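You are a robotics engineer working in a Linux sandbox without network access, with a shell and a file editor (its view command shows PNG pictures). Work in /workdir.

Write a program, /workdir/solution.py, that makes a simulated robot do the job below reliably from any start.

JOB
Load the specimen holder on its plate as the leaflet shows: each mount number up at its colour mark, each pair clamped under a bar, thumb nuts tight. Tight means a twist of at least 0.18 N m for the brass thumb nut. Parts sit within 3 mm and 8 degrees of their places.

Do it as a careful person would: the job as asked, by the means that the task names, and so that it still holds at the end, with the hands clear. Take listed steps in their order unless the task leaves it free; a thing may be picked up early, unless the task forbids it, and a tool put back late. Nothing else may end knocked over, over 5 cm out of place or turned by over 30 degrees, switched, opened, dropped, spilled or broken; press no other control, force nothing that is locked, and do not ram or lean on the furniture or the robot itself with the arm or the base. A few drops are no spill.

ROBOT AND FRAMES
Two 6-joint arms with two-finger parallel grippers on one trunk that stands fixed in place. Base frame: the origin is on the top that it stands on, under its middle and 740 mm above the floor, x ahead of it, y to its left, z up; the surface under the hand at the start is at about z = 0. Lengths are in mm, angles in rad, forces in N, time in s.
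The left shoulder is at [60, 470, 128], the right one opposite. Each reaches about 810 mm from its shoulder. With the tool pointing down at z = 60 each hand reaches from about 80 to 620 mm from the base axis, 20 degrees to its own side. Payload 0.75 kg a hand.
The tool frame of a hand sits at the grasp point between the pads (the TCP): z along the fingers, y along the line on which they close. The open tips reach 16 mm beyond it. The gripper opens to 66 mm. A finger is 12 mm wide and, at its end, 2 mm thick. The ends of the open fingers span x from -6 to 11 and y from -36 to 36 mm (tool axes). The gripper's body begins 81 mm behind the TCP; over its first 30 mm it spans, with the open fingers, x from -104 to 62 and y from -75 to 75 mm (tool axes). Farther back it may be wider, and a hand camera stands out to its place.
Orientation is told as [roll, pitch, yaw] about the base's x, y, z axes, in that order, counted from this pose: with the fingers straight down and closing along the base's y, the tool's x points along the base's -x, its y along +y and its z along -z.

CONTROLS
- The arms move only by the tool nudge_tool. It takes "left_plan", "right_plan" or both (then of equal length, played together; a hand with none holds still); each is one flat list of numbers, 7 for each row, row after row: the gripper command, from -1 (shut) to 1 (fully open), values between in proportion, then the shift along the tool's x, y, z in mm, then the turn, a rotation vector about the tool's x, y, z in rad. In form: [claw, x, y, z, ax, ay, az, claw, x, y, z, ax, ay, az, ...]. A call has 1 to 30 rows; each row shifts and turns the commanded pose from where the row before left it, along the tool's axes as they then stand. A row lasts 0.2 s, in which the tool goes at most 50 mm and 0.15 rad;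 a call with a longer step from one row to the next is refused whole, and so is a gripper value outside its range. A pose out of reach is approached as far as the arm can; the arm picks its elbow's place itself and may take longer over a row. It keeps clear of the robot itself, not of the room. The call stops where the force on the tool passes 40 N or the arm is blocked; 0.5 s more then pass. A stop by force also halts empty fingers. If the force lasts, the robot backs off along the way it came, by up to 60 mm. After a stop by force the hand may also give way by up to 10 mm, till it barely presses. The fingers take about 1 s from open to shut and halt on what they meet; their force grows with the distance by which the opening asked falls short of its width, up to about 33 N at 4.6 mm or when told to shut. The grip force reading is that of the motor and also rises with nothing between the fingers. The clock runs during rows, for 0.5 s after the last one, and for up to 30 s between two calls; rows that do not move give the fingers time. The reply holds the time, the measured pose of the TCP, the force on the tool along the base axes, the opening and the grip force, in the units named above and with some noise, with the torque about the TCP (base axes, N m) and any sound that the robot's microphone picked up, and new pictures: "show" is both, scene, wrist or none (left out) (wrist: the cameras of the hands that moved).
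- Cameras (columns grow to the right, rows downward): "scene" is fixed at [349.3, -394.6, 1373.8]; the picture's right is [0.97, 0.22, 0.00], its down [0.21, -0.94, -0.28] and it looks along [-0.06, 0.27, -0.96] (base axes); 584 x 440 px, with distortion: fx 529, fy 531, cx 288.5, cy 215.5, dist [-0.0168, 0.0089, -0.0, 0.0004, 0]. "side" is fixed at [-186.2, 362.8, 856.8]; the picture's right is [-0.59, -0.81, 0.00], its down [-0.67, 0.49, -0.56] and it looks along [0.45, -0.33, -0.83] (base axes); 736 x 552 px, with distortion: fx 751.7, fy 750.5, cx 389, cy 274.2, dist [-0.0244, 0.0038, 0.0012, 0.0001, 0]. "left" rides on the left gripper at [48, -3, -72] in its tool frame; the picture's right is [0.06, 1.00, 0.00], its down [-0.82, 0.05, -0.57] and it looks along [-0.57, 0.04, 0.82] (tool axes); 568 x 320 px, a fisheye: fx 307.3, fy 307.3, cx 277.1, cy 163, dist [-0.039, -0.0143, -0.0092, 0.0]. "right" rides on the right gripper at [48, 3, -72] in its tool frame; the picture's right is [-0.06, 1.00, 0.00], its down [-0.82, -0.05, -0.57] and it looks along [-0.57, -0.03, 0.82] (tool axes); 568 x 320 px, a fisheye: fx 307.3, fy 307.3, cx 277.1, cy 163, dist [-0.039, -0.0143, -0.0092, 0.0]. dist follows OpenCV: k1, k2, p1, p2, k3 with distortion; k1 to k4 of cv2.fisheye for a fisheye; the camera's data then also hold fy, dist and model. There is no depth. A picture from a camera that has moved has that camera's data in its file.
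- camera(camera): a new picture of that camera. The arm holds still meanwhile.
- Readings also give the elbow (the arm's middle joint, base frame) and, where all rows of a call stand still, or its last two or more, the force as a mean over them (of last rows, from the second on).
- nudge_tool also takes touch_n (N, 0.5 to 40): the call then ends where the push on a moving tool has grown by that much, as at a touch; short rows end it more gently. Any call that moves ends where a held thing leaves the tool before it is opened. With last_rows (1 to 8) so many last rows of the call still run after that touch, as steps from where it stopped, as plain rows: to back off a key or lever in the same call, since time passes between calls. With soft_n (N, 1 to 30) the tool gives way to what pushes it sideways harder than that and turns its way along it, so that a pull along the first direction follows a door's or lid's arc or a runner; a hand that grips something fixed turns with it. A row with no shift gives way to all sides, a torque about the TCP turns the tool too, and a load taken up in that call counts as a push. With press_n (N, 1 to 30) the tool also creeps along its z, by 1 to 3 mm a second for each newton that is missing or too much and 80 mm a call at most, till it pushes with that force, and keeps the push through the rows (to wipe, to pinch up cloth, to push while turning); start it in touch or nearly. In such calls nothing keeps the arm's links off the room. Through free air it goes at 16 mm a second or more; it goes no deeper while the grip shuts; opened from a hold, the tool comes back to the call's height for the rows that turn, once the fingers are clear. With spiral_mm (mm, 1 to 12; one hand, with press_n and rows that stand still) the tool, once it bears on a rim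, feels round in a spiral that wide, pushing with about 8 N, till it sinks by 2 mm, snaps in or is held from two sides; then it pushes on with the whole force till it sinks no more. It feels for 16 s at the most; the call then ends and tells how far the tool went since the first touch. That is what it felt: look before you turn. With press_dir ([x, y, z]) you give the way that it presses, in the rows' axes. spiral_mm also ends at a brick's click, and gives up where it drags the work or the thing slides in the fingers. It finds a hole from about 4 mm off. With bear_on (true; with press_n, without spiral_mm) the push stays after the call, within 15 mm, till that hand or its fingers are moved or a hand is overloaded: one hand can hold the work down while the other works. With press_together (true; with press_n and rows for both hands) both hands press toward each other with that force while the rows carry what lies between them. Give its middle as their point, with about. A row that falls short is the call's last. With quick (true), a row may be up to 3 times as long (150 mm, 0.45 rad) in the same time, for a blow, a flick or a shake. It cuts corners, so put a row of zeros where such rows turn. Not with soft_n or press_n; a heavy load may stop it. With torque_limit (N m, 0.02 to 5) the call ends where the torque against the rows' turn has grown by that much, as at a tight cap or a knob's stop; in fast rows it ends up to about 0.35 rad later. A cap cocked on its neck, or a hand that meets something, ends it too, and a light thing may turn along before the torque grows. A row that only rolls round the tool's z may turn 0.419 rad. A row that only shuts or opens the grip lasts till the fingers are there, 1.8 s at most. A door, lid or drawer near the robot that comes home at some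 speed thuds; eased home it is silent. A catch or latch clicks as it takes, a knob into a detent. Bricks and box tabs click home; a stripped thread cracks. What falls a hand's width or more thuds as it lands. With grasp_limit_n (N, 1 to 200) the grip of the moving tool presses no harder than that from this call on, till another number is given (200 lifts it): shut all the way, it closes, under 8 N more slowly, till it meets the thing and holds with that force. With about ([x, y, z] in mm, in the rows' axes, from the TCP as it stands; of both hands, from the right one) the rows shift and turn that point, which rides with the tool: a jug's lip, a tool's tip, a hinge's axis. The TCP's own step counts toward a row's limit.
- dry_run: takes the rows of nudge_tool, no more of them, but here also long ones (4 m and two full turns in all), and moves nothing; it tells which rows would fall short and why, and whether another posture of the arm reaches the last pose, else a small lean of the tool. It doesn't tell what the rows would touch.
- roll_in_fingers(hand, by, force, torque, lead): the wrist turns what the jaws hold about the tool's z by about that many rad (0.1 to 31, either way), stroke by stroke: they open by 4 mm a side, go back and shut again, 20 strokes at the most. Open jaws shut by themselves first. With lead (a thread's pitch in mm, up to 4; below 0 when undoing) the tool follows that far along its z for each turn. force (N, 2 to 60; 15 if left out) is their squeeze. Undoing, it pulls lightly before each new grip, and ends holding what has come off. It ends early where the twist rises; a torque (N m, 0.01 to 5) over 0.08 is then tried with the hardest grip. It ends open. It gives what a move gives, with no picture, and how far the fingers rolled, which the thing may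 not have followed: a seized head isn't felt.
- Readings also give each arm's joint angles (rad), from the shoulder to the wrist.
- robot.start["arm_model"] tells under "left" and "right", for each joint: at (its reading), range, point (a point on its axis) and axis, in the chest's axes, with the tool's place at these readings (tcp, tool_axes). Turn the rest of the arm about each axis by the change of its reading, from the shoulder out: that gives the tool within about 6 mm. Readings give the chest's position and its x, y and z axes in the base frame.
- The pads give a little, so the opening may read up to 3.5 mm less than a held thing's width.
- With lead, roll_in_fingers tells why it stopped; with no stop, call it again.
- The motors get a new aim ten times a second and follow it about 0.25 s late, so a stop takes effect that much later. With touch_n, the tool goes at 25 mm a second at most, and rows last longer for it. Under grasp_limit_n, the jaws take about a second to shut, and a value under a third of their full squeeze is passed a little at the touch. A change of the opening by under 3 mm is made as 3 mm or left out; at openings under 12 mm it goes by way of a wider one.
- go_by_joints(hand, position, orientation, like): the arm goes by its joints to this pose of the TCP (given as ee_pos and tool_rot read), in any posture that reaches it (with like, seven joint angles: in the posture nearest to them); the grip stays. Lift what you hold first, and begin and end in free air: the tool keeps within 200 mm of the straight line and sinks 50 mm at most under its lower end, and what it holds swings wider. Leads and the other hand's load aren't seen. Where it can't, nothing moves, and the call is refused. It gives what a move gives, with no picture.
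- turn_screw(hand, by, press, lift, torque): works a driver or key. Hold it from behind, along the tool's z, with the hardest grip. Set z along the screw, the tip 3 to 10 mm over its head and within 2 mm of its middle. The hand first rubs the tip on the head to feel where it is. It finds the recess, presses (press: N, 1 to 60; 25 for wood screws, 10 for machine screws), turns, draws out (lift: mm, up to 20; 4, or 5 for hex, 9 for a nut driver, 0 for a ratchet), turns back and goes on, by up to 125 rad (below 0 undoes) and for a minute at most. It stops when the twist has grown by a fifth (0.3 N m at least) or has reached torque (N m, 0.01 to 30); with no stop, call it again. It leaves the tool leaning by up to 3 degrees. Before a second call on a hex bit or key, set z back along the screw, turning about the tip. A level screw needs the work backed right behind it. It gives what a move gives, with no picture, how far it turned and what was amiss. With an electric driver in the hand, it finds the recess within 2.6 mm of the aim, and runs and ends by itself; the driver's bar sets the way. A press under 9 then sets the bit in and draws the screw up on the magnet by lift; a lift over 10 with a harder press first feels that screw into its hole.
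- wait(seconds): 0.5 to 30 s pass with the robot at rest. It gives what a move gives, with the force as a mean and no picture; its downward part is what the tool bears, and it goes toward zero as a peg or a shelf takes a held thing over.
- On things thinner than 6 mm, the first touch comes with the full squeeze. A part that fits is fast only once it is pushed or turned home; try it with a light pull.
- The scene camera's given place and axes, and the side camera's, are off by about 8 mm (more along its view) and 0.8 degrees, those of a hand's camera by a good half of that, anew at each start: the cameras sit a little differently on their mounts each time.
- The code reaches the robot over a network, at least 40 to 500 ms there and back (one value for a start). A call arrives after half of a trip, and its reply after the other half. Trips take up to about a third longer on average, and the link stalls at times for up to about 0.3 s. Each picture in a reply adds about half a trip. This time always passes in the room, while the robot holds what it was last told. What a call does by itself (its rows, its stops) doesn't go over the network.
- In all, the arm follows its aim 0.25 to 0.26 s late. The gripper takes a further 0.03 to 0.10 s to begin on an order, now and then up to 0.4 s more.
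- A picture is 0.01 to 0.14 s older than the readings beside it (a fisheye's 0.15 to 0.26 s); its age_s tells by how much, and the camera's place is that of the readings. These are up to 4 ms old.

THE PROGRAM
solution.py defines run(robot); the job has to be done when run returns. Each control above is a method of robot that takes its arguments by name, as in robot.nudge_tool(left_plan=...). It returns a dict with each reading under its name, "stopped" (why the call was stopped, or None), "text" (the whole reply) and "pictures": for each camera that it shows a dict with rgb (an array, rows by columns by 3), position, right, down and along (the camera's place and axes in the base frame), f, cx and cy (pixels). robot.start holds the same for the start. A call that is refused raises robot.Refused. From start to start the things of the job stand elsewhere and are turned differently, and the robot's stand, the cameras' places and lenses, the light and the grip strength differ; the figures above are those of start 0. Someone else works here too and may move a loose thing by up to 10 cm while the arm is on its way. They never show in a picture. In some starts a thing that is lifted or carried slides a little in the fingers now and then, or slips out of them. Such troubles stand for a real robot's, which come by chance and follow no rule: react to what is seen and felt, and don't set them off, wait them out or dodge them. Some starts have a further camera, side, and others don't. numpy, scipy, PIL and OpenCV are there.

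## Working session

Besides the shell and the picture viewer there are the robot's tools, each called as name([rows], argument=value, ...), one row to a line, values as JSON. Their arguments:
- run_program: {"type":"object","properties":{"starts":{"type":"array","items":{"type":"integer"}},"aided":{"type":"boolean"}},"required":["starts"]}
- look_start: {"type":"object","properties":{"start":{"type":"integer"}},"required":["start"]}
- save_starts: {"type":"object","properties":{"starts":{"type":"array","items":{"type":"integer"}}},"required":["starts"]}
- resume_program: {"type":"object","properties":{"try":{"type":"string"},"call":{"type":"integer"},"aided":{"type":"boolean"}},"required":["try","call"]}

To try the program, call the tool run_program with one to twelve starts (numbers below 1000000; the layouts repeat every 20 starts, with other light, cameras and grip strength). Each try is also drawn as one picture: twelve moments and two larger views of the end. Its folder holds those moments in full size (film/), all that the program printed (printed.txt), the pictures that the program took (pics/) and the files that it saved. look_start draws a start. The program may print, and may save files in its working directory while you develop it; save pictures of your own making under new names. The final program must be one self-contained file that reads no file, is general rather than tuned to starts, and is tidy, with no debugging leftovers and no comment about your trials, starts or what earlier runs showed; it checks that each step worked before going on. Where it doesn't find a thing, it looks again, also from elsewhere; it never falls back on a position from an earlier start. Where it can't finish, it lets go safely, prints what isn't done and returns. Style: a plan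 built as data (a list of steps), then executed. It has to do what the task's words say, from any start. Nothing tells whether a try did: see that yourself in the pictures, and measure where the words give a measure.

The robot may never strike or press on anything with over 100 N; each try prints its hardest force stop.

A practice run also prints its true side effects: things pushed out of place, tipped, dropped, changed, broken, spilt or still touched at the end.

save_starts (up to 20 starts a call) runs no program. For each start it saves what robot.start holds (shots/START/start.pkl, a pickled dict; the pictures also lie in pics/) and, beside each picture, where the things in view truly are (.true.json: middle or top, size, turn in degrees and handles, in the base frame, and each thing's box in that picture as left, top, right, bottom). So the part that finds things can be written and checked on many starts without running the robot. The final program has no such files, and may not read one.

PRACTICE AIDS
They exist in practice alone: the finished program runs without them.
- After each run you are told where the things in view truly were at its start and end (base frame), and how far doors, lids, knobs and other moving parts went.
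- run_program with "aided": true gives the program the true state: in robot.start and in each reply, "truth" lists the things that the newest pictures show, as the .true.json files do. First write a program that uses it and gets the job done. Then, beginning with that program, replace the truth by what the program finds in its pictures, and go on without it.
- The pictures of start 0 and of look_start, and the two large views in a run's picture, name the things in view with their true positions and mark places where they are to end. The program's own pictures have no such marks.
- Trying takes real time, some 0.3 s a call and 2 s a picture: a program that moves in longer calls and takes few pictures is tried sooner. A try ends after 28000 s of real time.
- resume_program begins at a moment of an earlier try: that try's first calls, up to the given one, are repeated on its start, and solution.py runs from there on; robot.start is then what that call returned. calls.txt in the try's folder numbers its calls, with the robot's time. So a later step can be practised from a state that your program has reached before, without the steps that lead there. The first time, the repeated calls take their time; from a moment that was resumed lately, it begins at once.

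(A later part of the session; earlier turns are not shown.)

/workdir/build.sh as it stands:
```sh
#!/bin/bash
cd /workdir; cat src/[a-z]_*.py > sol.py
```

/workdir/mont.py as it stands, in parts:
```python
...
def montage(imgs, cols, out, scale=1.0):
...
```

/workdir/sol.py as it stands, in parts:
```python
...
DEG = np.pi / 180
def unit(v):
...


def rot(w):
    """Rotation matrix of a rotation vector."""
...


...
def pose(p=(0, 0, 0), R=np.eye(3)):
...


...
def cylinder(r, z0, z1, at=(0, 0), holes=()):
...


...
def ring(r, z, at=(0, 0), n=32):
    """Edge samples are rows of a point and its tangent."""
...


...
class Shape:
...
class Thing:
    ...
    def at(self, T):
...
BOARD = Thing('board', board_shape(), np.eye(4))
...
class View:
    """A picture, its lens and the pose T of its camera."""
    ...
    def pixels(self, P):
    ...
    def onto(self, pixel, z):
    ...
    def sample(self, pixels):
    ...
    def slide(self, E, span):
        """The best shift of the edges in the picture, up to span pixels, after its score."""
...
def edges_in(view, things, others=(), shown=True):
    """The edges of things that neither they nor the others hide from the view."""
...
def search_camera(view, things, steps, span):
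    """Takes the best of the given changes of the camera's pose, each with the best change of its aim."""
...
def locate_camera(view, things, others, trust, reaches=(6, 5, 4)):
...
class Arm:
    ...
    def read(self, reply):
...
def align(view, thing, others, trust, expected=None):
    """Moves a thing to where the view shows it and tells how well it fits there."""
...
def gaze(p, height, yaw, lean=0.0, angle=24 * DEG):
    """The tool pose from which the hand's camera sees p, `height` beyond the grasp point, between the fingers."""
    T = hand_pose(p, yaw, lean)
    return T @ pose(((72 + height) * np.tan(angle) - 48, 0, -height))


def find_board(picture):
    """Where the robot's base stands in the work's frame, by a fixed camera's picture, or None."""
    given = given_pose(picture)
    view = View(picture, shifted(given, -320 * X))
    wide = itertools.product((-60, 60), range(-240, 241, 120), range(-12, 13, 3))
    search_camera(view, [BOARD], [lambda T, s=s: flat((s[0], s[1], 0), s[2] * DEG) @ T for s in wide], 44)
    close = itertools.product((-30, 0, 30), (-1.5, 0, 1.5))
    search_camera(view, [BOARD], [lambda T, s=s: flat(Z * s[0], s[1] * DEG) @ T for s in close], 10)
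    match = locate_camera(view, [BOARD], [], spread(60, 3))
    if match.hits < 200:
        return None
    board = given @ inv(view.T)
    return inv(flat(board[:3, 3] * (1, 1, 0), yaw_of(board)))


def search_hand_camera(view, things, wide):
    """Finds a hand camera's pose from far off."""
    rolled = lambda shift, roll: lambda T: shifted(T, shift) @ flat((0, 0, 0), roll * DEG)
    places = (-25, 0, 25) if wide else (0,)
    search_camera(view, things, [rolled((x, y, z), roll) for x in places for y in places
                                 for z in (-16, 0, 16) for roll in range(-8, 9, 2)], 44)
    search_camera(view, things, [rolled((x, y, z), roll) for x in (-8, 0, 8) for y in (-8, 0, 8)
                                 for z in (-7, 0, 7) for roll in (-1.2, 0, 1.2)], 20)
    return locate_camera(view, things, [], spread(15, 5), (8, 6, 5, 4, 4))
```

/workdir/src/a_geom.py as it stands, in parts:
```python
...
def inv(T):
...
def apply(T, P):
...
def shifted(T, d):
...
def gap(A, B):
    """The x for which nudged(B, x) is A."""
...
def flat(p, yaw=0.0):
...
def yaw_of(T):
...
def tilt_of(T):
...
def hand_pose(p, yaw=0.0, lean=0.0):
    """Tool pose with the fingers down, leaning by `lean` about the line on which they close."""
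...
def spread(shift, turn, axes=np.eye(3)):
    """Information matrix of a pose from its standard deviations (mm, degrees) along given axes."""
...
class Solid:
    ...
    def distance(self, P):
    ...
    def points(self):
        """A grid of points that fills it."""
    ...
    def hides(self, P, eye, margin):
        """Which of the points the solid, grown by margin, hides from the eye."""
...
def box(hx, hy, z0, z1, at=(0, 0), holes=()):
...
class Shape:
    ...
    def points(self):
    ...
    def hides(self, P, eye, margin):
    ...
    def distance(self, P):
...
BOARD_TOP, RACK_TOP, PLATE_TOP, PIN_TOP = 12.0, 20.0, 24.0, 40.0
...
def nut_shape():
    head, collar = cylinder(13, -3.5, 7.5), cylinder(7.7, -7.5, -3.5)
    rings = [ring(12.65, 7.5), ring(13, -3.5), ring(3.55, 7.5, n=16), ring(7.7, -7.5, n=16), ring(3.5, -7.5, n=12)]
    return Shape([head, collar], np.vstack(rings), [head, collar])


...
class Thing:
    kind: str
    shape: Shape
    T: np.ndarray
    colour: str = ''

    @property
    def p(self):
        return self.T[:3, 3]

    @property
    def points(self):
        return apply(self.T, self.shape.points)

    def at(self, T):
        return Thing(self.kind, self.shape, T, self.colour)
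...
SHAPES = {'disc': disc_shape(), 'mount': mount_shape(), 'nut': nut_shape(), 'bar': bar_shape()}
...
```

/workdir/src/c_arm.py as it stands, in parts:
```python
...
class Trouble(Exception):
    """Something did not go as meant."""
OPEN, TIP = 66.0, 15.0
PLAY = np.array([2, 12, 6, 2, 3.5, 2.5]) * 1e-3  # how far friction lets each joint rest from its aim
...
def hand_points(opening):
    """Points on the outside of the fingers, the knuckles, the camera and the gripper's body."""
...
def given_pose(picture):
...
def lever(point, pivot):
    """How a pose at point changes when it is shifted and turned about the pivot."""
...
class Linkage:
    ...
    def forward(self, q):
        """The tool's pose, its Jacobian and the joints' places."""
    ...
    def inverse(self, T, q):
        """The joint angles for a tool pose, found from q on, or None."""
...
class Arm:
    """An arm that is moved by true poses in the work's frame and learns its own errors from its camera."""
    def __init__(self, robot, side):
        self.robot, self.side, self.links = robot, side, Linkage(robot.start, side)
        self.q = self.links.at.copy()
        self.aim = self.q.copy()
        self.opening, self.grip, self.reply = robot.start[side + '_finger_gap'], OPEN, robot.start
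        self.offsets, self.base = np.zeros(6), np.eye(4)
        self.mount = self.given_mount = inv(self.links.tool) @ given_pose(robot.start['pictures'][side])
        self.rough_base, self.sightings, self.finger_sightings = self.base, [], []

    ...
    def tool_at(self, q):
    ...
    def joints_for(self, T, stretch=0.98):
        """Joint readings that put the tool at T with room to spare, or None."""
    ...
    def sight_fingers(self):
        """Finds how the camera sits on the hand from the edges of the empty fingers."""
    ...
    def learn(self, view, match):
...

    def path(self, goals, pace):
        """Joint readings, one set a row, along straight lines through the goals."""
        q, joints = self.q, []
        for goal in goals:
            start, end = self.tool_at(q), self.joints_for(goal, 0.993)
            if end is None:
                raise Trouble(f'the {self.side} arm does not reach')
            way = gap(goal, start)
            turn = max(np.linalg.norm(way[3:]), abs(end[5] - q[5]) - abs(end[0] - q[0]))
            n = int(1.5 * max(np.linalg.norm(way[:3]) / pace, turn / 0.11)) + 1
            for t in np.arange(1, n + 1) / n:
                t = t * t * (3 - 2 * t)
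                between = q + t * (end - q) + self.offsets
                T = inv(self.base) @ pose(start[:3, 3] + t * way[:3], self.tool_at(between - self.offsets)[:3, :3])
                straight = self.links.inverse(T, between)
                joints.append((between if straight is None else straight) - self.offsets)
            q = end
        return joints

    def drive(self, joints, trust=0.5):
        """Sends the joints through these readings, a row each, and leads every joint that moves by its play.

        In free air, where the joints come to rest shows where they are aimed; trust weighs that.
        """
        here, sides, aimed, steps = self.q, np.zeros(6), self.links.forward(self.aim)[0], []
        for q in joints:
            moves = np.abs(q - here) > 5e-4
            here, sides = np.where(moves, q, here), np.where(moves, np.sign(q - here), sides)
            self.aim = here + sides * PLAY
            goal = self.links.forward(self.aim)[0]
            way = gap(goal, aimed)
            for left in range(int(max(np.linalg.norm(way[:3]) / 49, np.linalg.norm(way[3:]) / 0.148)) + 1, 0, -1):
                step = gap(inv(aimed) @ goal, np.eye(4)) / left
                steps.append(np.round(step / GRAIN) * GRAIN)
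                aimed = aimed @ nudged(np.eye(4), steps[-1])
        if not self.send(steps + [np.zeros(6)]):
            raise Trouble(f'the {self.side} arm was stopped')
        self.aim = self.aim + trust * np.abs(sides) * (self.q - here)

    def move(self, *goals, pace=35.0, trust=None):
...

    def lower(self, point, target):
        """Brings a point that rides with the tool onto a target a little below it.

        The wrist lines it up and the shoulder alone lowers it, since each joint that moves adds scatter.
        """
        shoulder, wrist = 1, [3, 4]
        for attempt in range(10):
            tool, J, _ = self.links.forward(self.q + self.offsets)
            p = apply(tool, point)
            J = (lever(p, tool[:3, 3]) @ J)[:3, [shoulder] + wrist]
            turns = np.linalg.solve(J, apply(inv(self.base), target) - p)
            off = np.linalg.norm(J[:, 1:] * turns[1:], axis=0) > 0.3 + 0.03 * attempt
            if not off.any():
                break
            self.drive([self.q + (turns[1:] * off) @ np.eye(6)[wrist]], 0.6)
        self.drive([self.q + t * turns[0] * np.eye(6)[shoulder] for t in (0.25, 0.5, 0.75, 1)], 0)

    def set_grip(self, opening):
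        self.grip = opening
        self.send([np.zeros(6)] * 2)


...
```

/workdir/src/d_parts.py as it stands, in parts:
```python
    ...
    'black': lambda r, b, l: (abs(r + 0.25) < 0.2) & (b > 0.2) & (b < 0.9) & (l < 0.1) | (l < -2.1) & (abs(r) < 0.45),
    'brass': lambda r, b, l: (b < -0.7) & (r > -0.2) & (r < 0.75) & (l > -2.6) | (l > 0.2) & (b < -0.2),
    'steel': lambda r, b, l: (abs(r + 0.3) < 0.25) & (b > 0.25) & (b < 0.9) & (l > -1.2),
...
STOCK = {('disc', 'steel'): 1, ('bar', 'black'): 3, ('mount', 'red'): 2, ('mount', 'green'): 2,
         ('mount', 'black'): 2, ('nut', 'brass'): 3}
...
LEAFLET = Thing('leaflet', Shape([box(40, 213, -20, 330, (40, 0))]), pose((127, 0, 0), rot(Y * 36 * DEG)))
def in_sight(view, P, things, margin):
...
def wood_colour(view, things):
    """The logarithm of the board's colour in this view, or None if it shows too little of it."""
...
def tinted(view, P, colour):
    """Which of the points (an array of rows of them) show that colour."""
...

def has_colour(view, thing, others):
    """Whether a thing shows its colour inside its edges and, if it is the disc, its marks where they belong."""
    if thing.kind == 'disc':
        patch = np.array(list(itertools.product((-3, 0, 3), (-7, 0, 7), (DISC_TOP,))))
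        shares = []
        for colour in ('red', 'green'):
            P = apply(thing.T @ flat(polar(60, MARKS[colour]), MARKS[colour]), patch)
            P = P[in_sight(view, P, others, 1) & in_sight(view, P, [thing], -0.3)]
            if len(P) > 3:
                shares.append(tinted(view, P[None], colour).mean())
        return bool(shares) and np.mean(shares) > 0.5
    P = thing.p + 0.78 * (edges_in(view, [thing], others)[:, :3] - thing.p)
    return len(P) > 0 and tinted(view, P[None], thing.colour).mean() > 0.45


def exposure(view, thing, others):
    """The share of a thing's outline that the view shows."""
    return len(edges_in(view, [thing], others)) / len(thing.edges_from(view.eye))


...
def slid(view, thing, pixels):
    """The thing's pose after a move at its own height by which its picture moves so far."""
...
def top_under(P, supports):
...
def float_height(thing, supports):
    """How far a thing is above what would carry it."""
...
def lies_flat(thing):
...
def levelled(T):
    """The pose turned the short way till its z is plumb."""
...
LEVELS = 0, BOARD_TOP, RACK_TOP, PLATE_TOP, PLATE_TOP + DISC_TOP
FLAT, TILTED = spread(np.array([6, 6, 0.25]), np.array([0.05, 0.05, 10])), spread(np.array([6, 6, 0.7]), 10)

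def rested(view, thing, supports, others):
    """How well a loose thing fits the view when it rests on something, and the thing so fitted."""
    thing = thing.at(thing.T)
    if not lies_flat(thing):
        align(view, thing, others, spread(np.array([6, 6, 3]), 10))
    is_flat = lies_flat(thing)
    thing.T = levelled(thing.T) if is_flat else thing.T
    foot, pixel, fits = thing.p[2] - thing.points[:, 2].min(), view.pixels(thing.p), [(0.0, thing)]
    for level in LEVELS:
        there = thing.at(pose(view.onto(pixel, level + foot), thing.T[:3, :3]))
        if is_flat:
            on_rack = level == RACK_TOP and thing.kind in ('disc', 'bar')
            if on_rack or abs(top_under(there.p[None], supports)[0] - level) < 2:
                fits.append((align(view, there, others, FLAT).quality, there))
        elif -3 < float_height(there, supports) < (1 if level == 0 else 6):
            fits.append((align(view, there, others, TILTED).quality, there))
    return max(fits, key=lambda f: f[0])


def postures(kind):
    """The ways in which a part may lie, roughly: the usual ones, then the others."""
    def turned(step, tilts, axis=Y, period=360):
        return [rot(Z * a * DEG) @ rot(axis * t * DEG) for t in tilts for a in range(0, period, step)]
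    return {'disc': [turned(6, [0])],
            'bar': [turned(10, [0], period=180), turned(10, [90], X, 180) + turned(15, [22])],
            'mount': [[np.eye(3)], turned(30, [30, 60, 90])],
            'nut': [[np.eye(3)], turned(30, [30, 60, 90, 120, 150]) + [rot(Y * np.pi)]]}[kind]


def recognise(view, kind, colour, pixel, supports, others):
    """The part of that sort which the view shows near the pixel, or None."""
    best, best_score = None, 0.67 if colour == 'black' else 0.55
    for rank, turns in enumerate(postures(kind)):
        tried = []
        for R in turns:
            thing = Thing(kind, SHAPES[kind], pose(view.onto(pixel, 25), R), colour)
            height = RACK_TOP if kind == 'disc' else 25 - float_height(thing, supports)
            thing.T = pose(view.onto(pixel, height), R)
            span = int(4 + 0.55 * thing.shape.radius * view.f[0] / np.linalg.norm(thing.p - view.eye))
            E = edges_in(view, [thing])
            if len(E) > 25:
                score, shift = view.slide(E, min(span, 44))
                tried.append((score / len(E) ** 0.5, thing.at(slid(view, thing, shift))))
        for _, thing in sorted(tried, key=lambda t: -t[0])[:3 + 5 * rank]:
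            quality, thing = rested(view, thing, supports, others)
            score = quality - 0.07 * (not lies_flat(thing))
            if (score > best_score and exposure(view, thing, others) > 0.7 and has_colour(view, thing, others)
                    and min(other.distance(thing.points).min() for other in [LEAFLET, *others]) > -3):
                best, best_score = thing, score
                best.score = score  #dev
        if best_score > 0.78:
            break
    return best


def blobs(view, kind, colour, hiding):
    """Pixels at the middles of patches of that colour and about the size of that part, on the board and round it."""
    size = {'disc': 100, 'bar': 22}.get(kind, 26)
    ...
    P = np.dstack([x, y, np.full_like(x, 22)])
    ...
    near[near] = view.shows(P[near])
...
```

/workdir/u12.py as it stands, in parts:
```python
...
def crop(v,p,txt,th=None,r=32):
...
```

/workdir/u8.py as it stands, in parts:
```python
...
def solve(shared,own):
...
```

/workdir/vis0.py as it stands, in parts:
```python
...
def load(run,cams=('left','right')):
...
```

View /workdir/v/m.png

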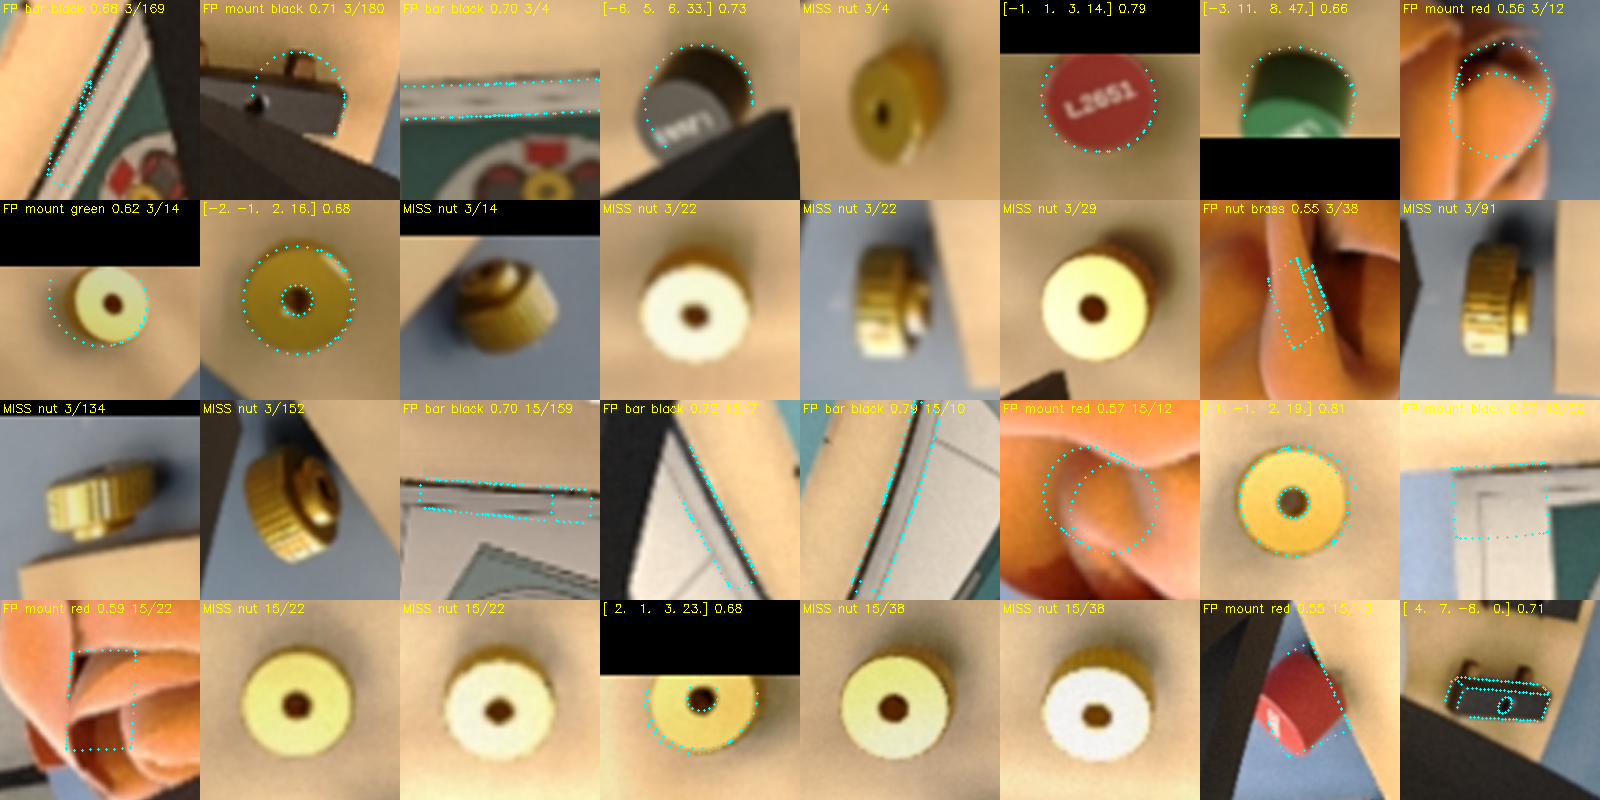

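```bash
cd /workdir && python - <<'E'
s=open('src/d_parts.py').read()
s=s.replace("| (l > 0.2) & (b < -0.2)","| (l > 0.2) & (b < 0.5)")
s=s.replace('''def exposure(''','''def stands_out(view, thing, others):
    """Whether a thing's colour ends at its outline."""
    E = edges_in(view, [thing], others)
    rays = E[:, :3] - view.eye
    aside = 4 * unit(np.cross(rays, E[:, 3:]))
    P = view.eye + 1.5 * np.vstack([rays + aside, rays - aside])
    P = P[in_sight(view, P, [thing, *others], 2)]
    return len(P) == 0 or tinted(view, P[None], thing.colour).mean() < 0.3


def exposure(''')
s=s.replace('''has_colour(view, thing, others)
                    and min(''','''has_colour(view, thing, others)
                    and stands_out(view, thing, others)
                    and min(''').replace("0.07 * (not lies_flat(thing))","0.1 * (not lies_flat(thing))").replace("0.67 if colour == 'black' else 0.55","0.64 if colour == 'black' else 0.5")
open('src/d_parts.py','w').write(s)
E
./build.sh; cat > u14.py <<'E'
from u12 import *
VS=pickle.load(open('VS.pkl','rb'))[:156]; ims=[]
for v in VS:
    if v.s!=3: continue
    for t in v.things:
        if not t.tilt or exposure(v,t,[])<.8 or np.linalg.norm(t.p-v.eye)>260: continue
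        v.wood=wood_colour(v,v.things)
        if v.wood is None: continue
        t.colour='brass'; B=blobs(v,t.kind,'brass',[LEAFLET]); d=[np.linalg.norm(b-v.pixels(t.p)) for b in B]
        q,th=max((rested(v,t.at(pose(t.p,rot(Z*a*DEG)@rot(Y*np.pi/2))),[BOARD],[]) for a in range(-130,-50,15)),key=lambda f:f[0])
        r2=recognise(v,t.kind,'brass',v.pixels(t.p),[BOARD],[])
        print(v.n,'blob px',np.round(sorted(d)[:1]),'q %.2f'%q,th.p,th.T[:3,2],has_colour(v,th,[]),stands_out(v,th,[]),r2 and (r2.p,r2.T[:3,2],round(r2.score,2)))
        ims.append(crop(v,t.p,str(v.n),th,20))
montage(ims,8,'v/m.png')
E
python u14.py
```

```text
16 blob px [52.] q 0.69 [  87.96 -412.61   13.33] [-0.04 -1.    0.08] True True (array([  88.02, -412.78,   13.32]), array([-0.04, -1.  ,  0.09]), np.float64(0.58))
91 blob px [2.] q 0.59 [  88.33 -413.65   13.1 ] [-0.1  -0.99  0.04] True True None
134 blob px [42.] q 0.63 [  89.23 -412.79   12.9 ] [-0.02 -1.    0.03] False True None
152 blob px [9.] q 0.68 [  88.72 -413.44   12.89] [-0.05 -1.    0.01] False True None
```

View /workdir/v/m.png

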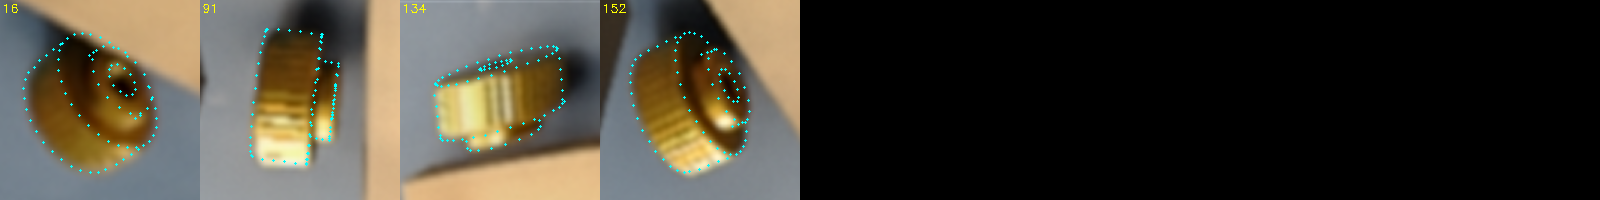

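```bash
cd /workdir && cat > u15.py <<'E'
from u12 import *
VS=pickle.load(open('VS.pkl','rb'))[:156]; D=[]
for v in VS:
    for t in v.things:
        if t.kind!='nut' or exposure(v,t,[])<.8 or np.linalg.norm(t.p-v.eye)>260: continue
        t.colour='brass'
        if t.tilt: q,th=max((rested(v,t.at(pose(t.p,rot(Z*a*DEG)@rot(Y*t.tilt*DEG))),[BOARD],[]) for a in range(0,360,20)),key=lambda f:f[0])
        elif len(D)%3 and np.random.rand()<.6: continue
        else: q,th=rested(v,t,[BOARD],[])
        if q>.55: D.append((v,th,t.tilt))
def shape(x):
    head, collar = cylinder(x[0], x[1], 7.5), cylinder(x[2], -7.5, x[1])
    rings = [ring(x[3], x[7]), ring(x[4], x[1]), ring(x[5], 7.5, n=16), ring(x[2]+x[8], -7.5, n=16), ring(x[6], -7.5, n=12)]
    return Shape([head, collar], np.vstack(rings), [head, collar])
def score(x):
    S=shape(x); q=np.array([align(v,Thing('nut',S,t.T),[],TILTED if tl else FLAT).quality for v,t,tl in D]); m=np.array([d[2]>0 for d in D]); return q[m].mean(),q[~m].mean()
x=np.array([13,-3.5,7.7,12.65,13,3.55,3.5,7.5,0]); b=score(x); print(len(D),b)
for st in(.4,.2):
  for i in range(9):
    for sg in(1,-1):
        while 1:
            y=x.copy(); y[i]+=sg*st; c=score(y)
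            if sum(c)>sum(b)+.002: x,b=y,c
            else: break
  print(x,b)
C=[]
for v,t,tl in D:
    v.wood=wood_colour(v,v.things)
    if tl and v.wood is not None:
        P=t.p+.7*(edges_in(v,[t])[:,:3]-t.p); r,g,b=(np.log(v.sample(v.pixels(P[None]))[0]+.003)-v.wood).T; C.append(np.c_[r-g,b-g,(r+g+b)/3])
print(np.percentile(np.vstack(C),[3,10,25,50,75,90,97],axis=0).T)
E
python u15.py
```

```text
26 (np.float64(0.7588512808395496), np.float64(0.7750022119030999))
[13.8  -3.9   7.7  12.65 13.    3.55  3.1   7.1   0.  ] (np.float64(0.7572288670397554), np.float64(0.8987559308144218))
[13.8  -3.9   7.7  12.65 13.    3.55  3.1   7.1   0.  ] (np.float64(0.7572288670397554), np.float64(0.8987559308144218))
[[-0.32 -0.2   0.03  0.22  0.43  0.59  0.78]
 [-2.43 -1.96 -1.58 -1.14 -0.56 -0.26 -0.01]
 [-3.78 -3.1  -2.47 -1.95 -0.54  0.15  0.37]]
```

```bash
cd /workdir && python - <<'E'
s=open('src/a_geom.py').read()
s=s.replace("cylinder(13, -3.5, 7.5), cylinder(7.7","cylinder(12.9, -3.5, 7.5), cylinder(7.7").replace("ring(12.65, 7.5), ring(13, -3.5)","ring(12.65, 7.35), ring(12.8, -3.5)")
s=s.replace('''    colour: str = ''

''','''    colour: str = ''
    score: float = 0.0

''')
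open('src/a_geom.py','w').write(s)
s=open('src/d_parts.py').read()
s=s.replace("(b < -0.7) & (r > -0.2) & (r < 0.75) & (l > -2.6)","(b < -0.52) & (r > -0.4) & (r < 0.8) & (l > -3.6)")
a=s.index('def rested'); b=s.index('def postures')
s=s[:a]+'''def rested(view, thing, supports, others):
    """A loose thing fitted to the view so that it rests on something, with the score of that fit."""
    thing = thing.at(thing.T)
    if not lies_flat(thing):
        align(view, thing, others, spread(np.array([6, 6, 3]), 10))
    is_flat = lies_flat(thing)
    thing.T = levelled(thing.T) if is_flat else thing.T
    foot, pixel, fits = thing.p[2] - thing.points[:, 2].min(), view.pixels(thing.p), [thing]
    for level in LEVELS:
        there = thing.at(pose(view.onto(pixel, level + foot), thing.T[:3, :3]))
        if is_flat:
            on_rack = level == RACK_TOP and thing.kind in ('disc', 'bar')
            rests = on_rack or abs(top_under(there.p[None], supports)[0] - level) < 2
        else:
            rests = -3 < float_height(there, supports) < (1 if level == 0 else 6)
        if rests:
            there.score = align(view, there, others, FLAT if is_flat else TILTED).quality - 0.1 * (not is_flat)
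            fits.append(there)
    return max(fits, key=lambda f: f.score)


def is_real(view, thing, others):
    """Whether a fitted thing is more than a chance likeness."""
    return (thing.score > (0.62 if thing.colour == 'black' else 0.48)
            and has_colour(view, thing, others) and stands_out(view, thing, others)
            and min(other.distance(thing.points).min() for other in [LEAFLET, *others]) > -3)


'''+s[b:]
a=s.index('def recognise'); b=s.index('def blobs')
s=s[:a]+'''def recognise(view, kind, colour, pixel, supports, others):
    """The part of that sort which the view shows near the pixel, or None."""
    found = []
    for rank, turns in enumerate(postures(kind)):
        tried = []
        for R in turns:
            thing = Thing(kind, SHAPES[kind], pose(view.onto(pixel, 25), R), colour)
            height = RACK_TOP if kind == 'disc' else 25 - float_height(thing, supports)
            thing.T = pose(view.onto(pixel, height), R)
            span = int(4 + 0.55 * thing.shape.radius * view.f[0] / np.linalg.norm(thing.p - view.eye))
            E = edges_in(view, [thing])
            if len(E) > 25:
                score, shift = view.slide(E, min(span, 44))
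                tried.append((score / len(E) ** 0.5, thing.at(slid(view, thing, shift))))
        for _, thing in sorted(tried, key=lambda t: -t[0])[:3 + 5 * rank]:
            thing = rested(view, thing, supports, others)
            if exposure(view, thing, others) > (0.7 if lies_flat(thing) else 0.85) and is_real(view, thing, others):
                found.append(thing)
        if any(thing.score > 0.75 for thing in found):
            break
    return max(found, key=lambda thing: thing.score, default=None)


'''+s[b:]
open('src/d_parts.py','w').write(s)

s=open('src/c_arm.py').read()
s=s.replace('''        self.aim = self.aim + trust * np.abs(sides) * (self.q - here)
''','''        miss = self.q - here
        self.aim = self.aim + trust * (miss + (sides == 0) * (np.abs(miss) > 4e-4) * np.sign(miss) * PLAY)
''')
a=s.index('    def lower('); b=s.index('    def set_grip')
s=s[:a]+'''    def lower(self, rider, target):
        """Brings a frame that rides with the tool onto a target a little below it.

        The wrist lines it up and the shoulder alone lowers it, since each joint that moves adds scatter.
        """
        shoulder, wrist = 1, [3, 4, 5]
        for attempt in range(6):
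            tool, J, _ = self.links.forward(self.q + self.offsets)
            here = tool @ rider
            J = (lever(here[:3, 3], tool[:3, 3]) @ J)[np.ix_([0, 1, 2, 5], [shoulder] + wrist)]
            turns = np.linalg.solve(J, gap(inv(self.base) @ target, here)[[0, 1, 2, 5]])
            off = np.linalg.norm(J[:, 1:] * turns[1:] * np.c_[[1, 1, 1, 40]], axis=0) > 0.3 + 0.05 * attempt
            log('   trim', J[:2, 1:3] @ turns[1:3], turns[3] / DEG)  #dev
            if attempt == 5 or not off.any():
                break
            self.drive([self.q + (turns[1:] * off) @ np.eye(6)[wrist]], 0.6)
        self.drive([self.q + t * turns[0] * np.eye(6)[shoulder] for t in (0.25, 0.5, 0.75, 1)], 0)

'''+s[b:]
s=s.replace("raise Trouble(f'the {self.side} arm was stopped')","raise Trouble(f'the {self.side} arm was stopped ({self.reply[\"stopped\"] or \"out of reach\"})')")
open('src/c_arm.py','w').write(s)
E
cat > src/e_station.py <<'E'


# ---------------------------------------------------------------- the station

SIDES = {'left': 1, 'right': -1}
BENCH = Thing('bench', Shape([box(2000, 2000, -100, 0)]), np.eye(4))
UNSEEN = Thing('unseen', Shape([box(2000, 2000, -100, BOARD_TOP + 22)]
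                               + [box(2000, 1000, -100, 62, (0, side * 1415)) for side in (-1, 1)]), np.eye(4))

# Looks over an arm's own half of the board, from which it also learns its errors:
# x, y toward its own side, height, yaw toward its own side, lean (mm, degrees).
LESSONS = [(-30, 60, 190, 0, 0), (-30, 60, 160, -85, 0), (-50, 80, 120, 60, 15), (0, 200, 150, 90, 0),
           (0, 300, 150, 90, 0), (0, 390, 150, 90, 0), (-30, 330, 120, -20, -12), (-60, 60, 90, -40, -18)]


def gaze(p, height, yaw, lean=0.0, angle=24 * DEG):
    """The tool pose from which the hand's camera sees p, `height` beyond the grasp point, between the fingers."""
    return hand_pose(p, yaw, lean) @ pose(((72 + height) * np.tan(angle) - 48, 0, -height))


def find_board(picture):
    """Where the robot's base stands in the work's frame, by a fixed camera's picture, or None."""
    given = given_pose(picture)
    view = View(picture, shifted(given, -320 * X))
    wide = itertools.product((-60, 60), range(-240, 241, 120), range(-12, 13, 3))
    search_camera(view, [BOARD], [lambda T, s=s: flat((s[0], s[1], 0), s[2] * DEG) @ T for s in wide], 44)
    close = itertools.product((-30, 0, 30), (-1.5, 0, 1.5))
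    search_camera(view, [BOARD], [lambda T, s=s: flat(Z * s[0], s[1] * DEG) @ T for s in close], 10)
    match = locate_camera(view, [BOARD], [], spread(60, 3))
    if match.hits < 200:
        return None
    board = given @ inv(view.T)
    return inv(flat(board[:3, 3] * (1, 1, 0), yaw_of(board)))


def search_hand_camera(view, things, wide):
    """Finds a hand camera's pose from far off."""
    rolled = lambda shift, roll: lambda T: shifted(T, shift) @ flat((0, 0, 0), roll * DEG)
    places = (-25, 0, 25) if wide else (0,)
    search_camera(view, things, [rolled((x, y, z), roll) for x in places for y in places
                                 for z in (-16, 0, 16) for roll in range(-8, 9, 2)], 44)
    search_camera(view, things, [rolled((x, y, z), roll) for x in (-8, 0, 8) for y in (-8, 0, 8)
                                 for z in (-7, 0, 7) for roll in (-1.2, 0, 1.2)], 20)
    return locate_camera(view, things, [], spread(15, 5), (8, 6, 5, 4, 4))


class Station:
    """The arms, and what is known of the things on the bench."""

    def __init__(self, robot):
        self.robot, self.arms = robot, {side: Arm(robot, side) for side in SIDES}
        self.loose, self.placed, self.wood = [], [], {}
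        self.held = self.hold = None  # the part in a hand and its pose in the tool's frame
        self.busy = set(SIDES)

    # -- getting about

    def obstacles(self):
        mast = Thing('mast', Shape([cylinder(65, 0, 1500)]), self.arms['left'].base)
        return [BENCH, BOARD, LEAFLET, mast] + self.placed + self.loose

    def room(self, P, without=None):
        """How near the points come to each obstacle."""
        return np.array([t.distance(P).min() for t in self.obstacles() if t is not without])

    def travel(self, arm, goal):
        """Takes the hand up, across and down to the goal, no higher than the things on the way ask for."""
        if self.busy - {arm.side}:
            self.park(self.arms[(self.busy - {arm.side}).pop()])
        self.busy.add(arm.side)
        self.cross(arm, goal)

    def cross(self, arm, goal):
        start, P = arm.tool, hand_points(max(arm.grip, arm.opening))
        if self.held:
            P = np.vstack([P, apply(self.hold, self.held.shape.points)])
        for height in range(50, 300, 8):
            ends = [shifted(T, Z * max(0, height - T[2, 3])) for T in (start, goal)]
            swept = np.vstack([apply(arm.tool_at(q), P) for q in arm.path(ends[1:], 18, ends[0])])
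            if min(self.room(swept).min(), UNSEEN.distance(swept).min()) > 9:
                break
        else:
            raise Trouble(f'the {arm.side} hand finds no free way')
        joints = arm.path(ends[:1], 14) + arm.path(ends[1:], 35, ends[0]) + arm.path([goal], 14, ends[1])
        arm.drive(joints, min(0.5 + np.linalg.norm(gap(goal, start)[:3]) / 200, 1))

    def park(self, arm):
        self.cross(arm, arm.base @ hand_pose((80, 270 * SIDES[arm.side], 220)))
        self.busy.discard(arm.side)

    def visit(self, arm, T):
        """Takes the empty hand to a pose to look from, if it can be there."""
        P = apply(T, hand_points(OPEN))
        if arm.joints_for(T) is None or min(self.room(P).min(), UNSEEN.distance(P).min()) < 15:
            return False
        arm.grip = OPEN
        self.travel(arm, T)
        return True

    # -- looking

    def look(self, arm):
        """Takes a picture with a hand and brings all that it shows up to date."""
        view, others = arm.picture(), self.placed + self.loose
        if self.held:
            self.sight_held(arm, view)
            others = others + [self.held]
        if len(arm.sightings) < 3:
            match = search_hand_camera(view, [BOARD], wide=not arm.sightings)
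        else:
            match = locate_camera(view, [BOARD], others, spread(2.5, 0.6), (7, 5, 4))
        predicted = arm.tool @ arm.mount
        log('  look', arm.side, match.hits, round(match.share, 2), gap(view.T, predicted)[:3], gap(view.T, predicted)[3:] / DEG)  #dev
        if match.share > 0.6 and match.hits > (40 if len(arm.sightings) >= 3 else 90):
            arm.learn(view, match)
        view.T = arm.tool @ arm.mount
        if self.held:
            self.held.T = arm.tool @ self.hold
        wood = wood_colour(view, others)
        view.wood = self.wood[arm.side] = self.wood.get(arm.side) if wood is None else wood
        if len(arm.sightings) >= 3 and view.wood is not None:
            self.track(view)
            self.detect(view)
        return view

    def others(self, thing=None):
        return [t for t in self.placed + self.loose + [self.held] if t and t is not thing]

    def supports(self):
        return [BOARD] + self.placed

    def track(self, view):
        """Refits the loose parts that are well in view, and forgets those that are no longer there."""
        for thing in list(self.loose):
            others = self.others(thing)
            if np.linalg.norm(thing.p - view.eye) < 260 and exposure(view, thing, others) > 0.75:
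                fitted = rested(view, thing, self.supports(), others)
                if is_real(view, fitted, others):
                    thing.T, thing.score = fitted.T, fitted.score
                else:
                    log('   forget', thing.kind, thing.colour, thing.p, round(fitted.score, 2))  #dev
                    self.loose.remove(thing)

    def detect(self, view):
        """Looks for parts of the sorts of which not all are surely known."""
        for sort, count in STOCK.items():
            if sum((t.kind, t.colour) == sort and (t.score > 0.7 or t not in self.loose) for t in self.others()) >= count:
                continue
            for pixel in blobs(view, *sort, [LEAFLET] + self.others()):
                if not any(t.hides(view.onto(pixel, 0)[None], view.eye, 0)[0] for t in self.others()):
                    thing = recognise(view, *sort, pixel, self.supports(), self.others())
                    if thing:
                        log('   found', *sort, thing.p, round(tilt_of(thing.T) / DEG), round(thing.score, 2))  #dev
                        self.loose.append(thing)
            known = [t for t in self.others() if (t.kind, t.colour) == sort]
            for thing in sorted(known, key=lambda t: (t in self.loose, -t.score))[count:]:
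                self.loose.remove(thing)

    def sight_held(self, arm, view):
        """Measures how the held part sits between the fingers."""
        expected = arm.tool @ self.hold
        trust = spread(np.array([2, 0.7, 1.5]), np.array([1.5, 5, 2]), arm.tool[:3, :3])
        fits = []
        for slip in (0, 1):
            thing = self.held.at(expected)
            if slip:
                thing.T = slid(view, thing, view.slide(edges_in(view, [thing]), 24)[1])
            thing.score = align(view, thing, [], trust, expected).quality
            fits.append(thing)
        best = max(fits, key=lambda t: t.score)
        log('   held', [round(t.score, 2) for t in fits], gap(inv(arm.tool) @ best.T, self.hold)[:3], gap(inv(arm.tool) @ best.T, self.hold)[3:] / DEG, 'at', (inv(arm.tool) @ best.T)[:3, 3])  #dev
        if best.score > 0.5:
            self.hold = inv(arm.tool) @ best.T
        self.held.T = arm.tool @ self.hold

    def get_bearings(self):
        """Finds the board, and lets each arm look over its half of it."""
        base = None
        for picture in (self.robot.start['pictures'].get(name) for name in ('scene', 'side')):
            base = find_board(picture) if base is None and picture else base
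        if base is None:
            raise Trouble('the work board is not to be seen')
        for arm in self.arms.values():
            arm.base = arm.rough_base = base
        for side, arm in self.arms.items():
            for x, y, height, yaw, lean in LESSONS:
                if self.visit(arm, gaze((x, y * SIDES[side], 20), height, yaw * SIDES[side] * DEG, lean * DEG)):
                    if len(arm.finger_sightings) < 2:
                        arm.sight_fingers()
                    self.look(arm)
            if len(arm.sightings) < 4 or not arm.finger_sightings:
                raise Trouble(f'the {side} hand cannot get its bearings')

    def find(self, sort):
        """The known loose parts of a sort; if there is none, the hands look for one."""
        known = lambda: [t for t in self.loose if (t.kind, t.colour) == sort]
        for side, x, y, yaw in [(s, 0, y, yaw) for yaw in (90, 0, -90) for s in ('right', 'left') for y in (390, 300, 200, 80)]:
            if known():
                return known()
            if self.visit(self.arms[side], gaze((x, y * SIDES[side], 20), 140, yaw * SIDES[side] * DEG)):
                self.look(self.arms[side])
        raise Trouble('none is to be seen')
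E
python - <<'E'
s=open('/workdir/src/c_arm.py').read()
a=s.index('    def path('); b=s.index('    def drive(')
s=s[:a]+'''    def path(self, goals, pace, start=None):
        """Joint readings, one set a row, along straight lines from the start (or from here) through the goals."""
        marks = [self.q if start is None else self.joints_for(start, 0.993)] + [self.joints_for(T, 0.993) for T in goals]
        if any(q is None for q in marks):
            raise Trouble(f'the {self.side} arm does not reach')
        joints = []
        for q, end in zip(marks, marks[1:]):
            begin = self.tool_at(q)
            way = gap(self.tool_at(end), begin)
            turn = max(np.linalg.norm(way[3:]), abs(end[5] - q[5]) - abs(end[0] - q[0]))
            n = int(1.5 * max(np.linalg.norm(way[:3]) / pace, turn * 320 / min(pace, 35) if pace > 15 else turn / 0.11)) + 1
            for t in np.arange(1, n + 1) / n:
                t = t * t * (3 - 2 * t)
                between = q + t * (end - q)
                T = inv(self.base) @ pose(begin[:3, 3] + t * way[:3], self.tool_at(between)[:3, :3])
                straight = self.links.inverse(T, between + self.offsets)
                joints.append(between if straight is None else straight - self.offsets)
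        return joints

'''.replace("turn * 320 / min(pace, 35) if pace > 15 else turn / 0.11","turn / 0.11")+s[b:]
open('/workdir/src/c_arm.py','w').write(s)
E
```

```text
(no output)
```

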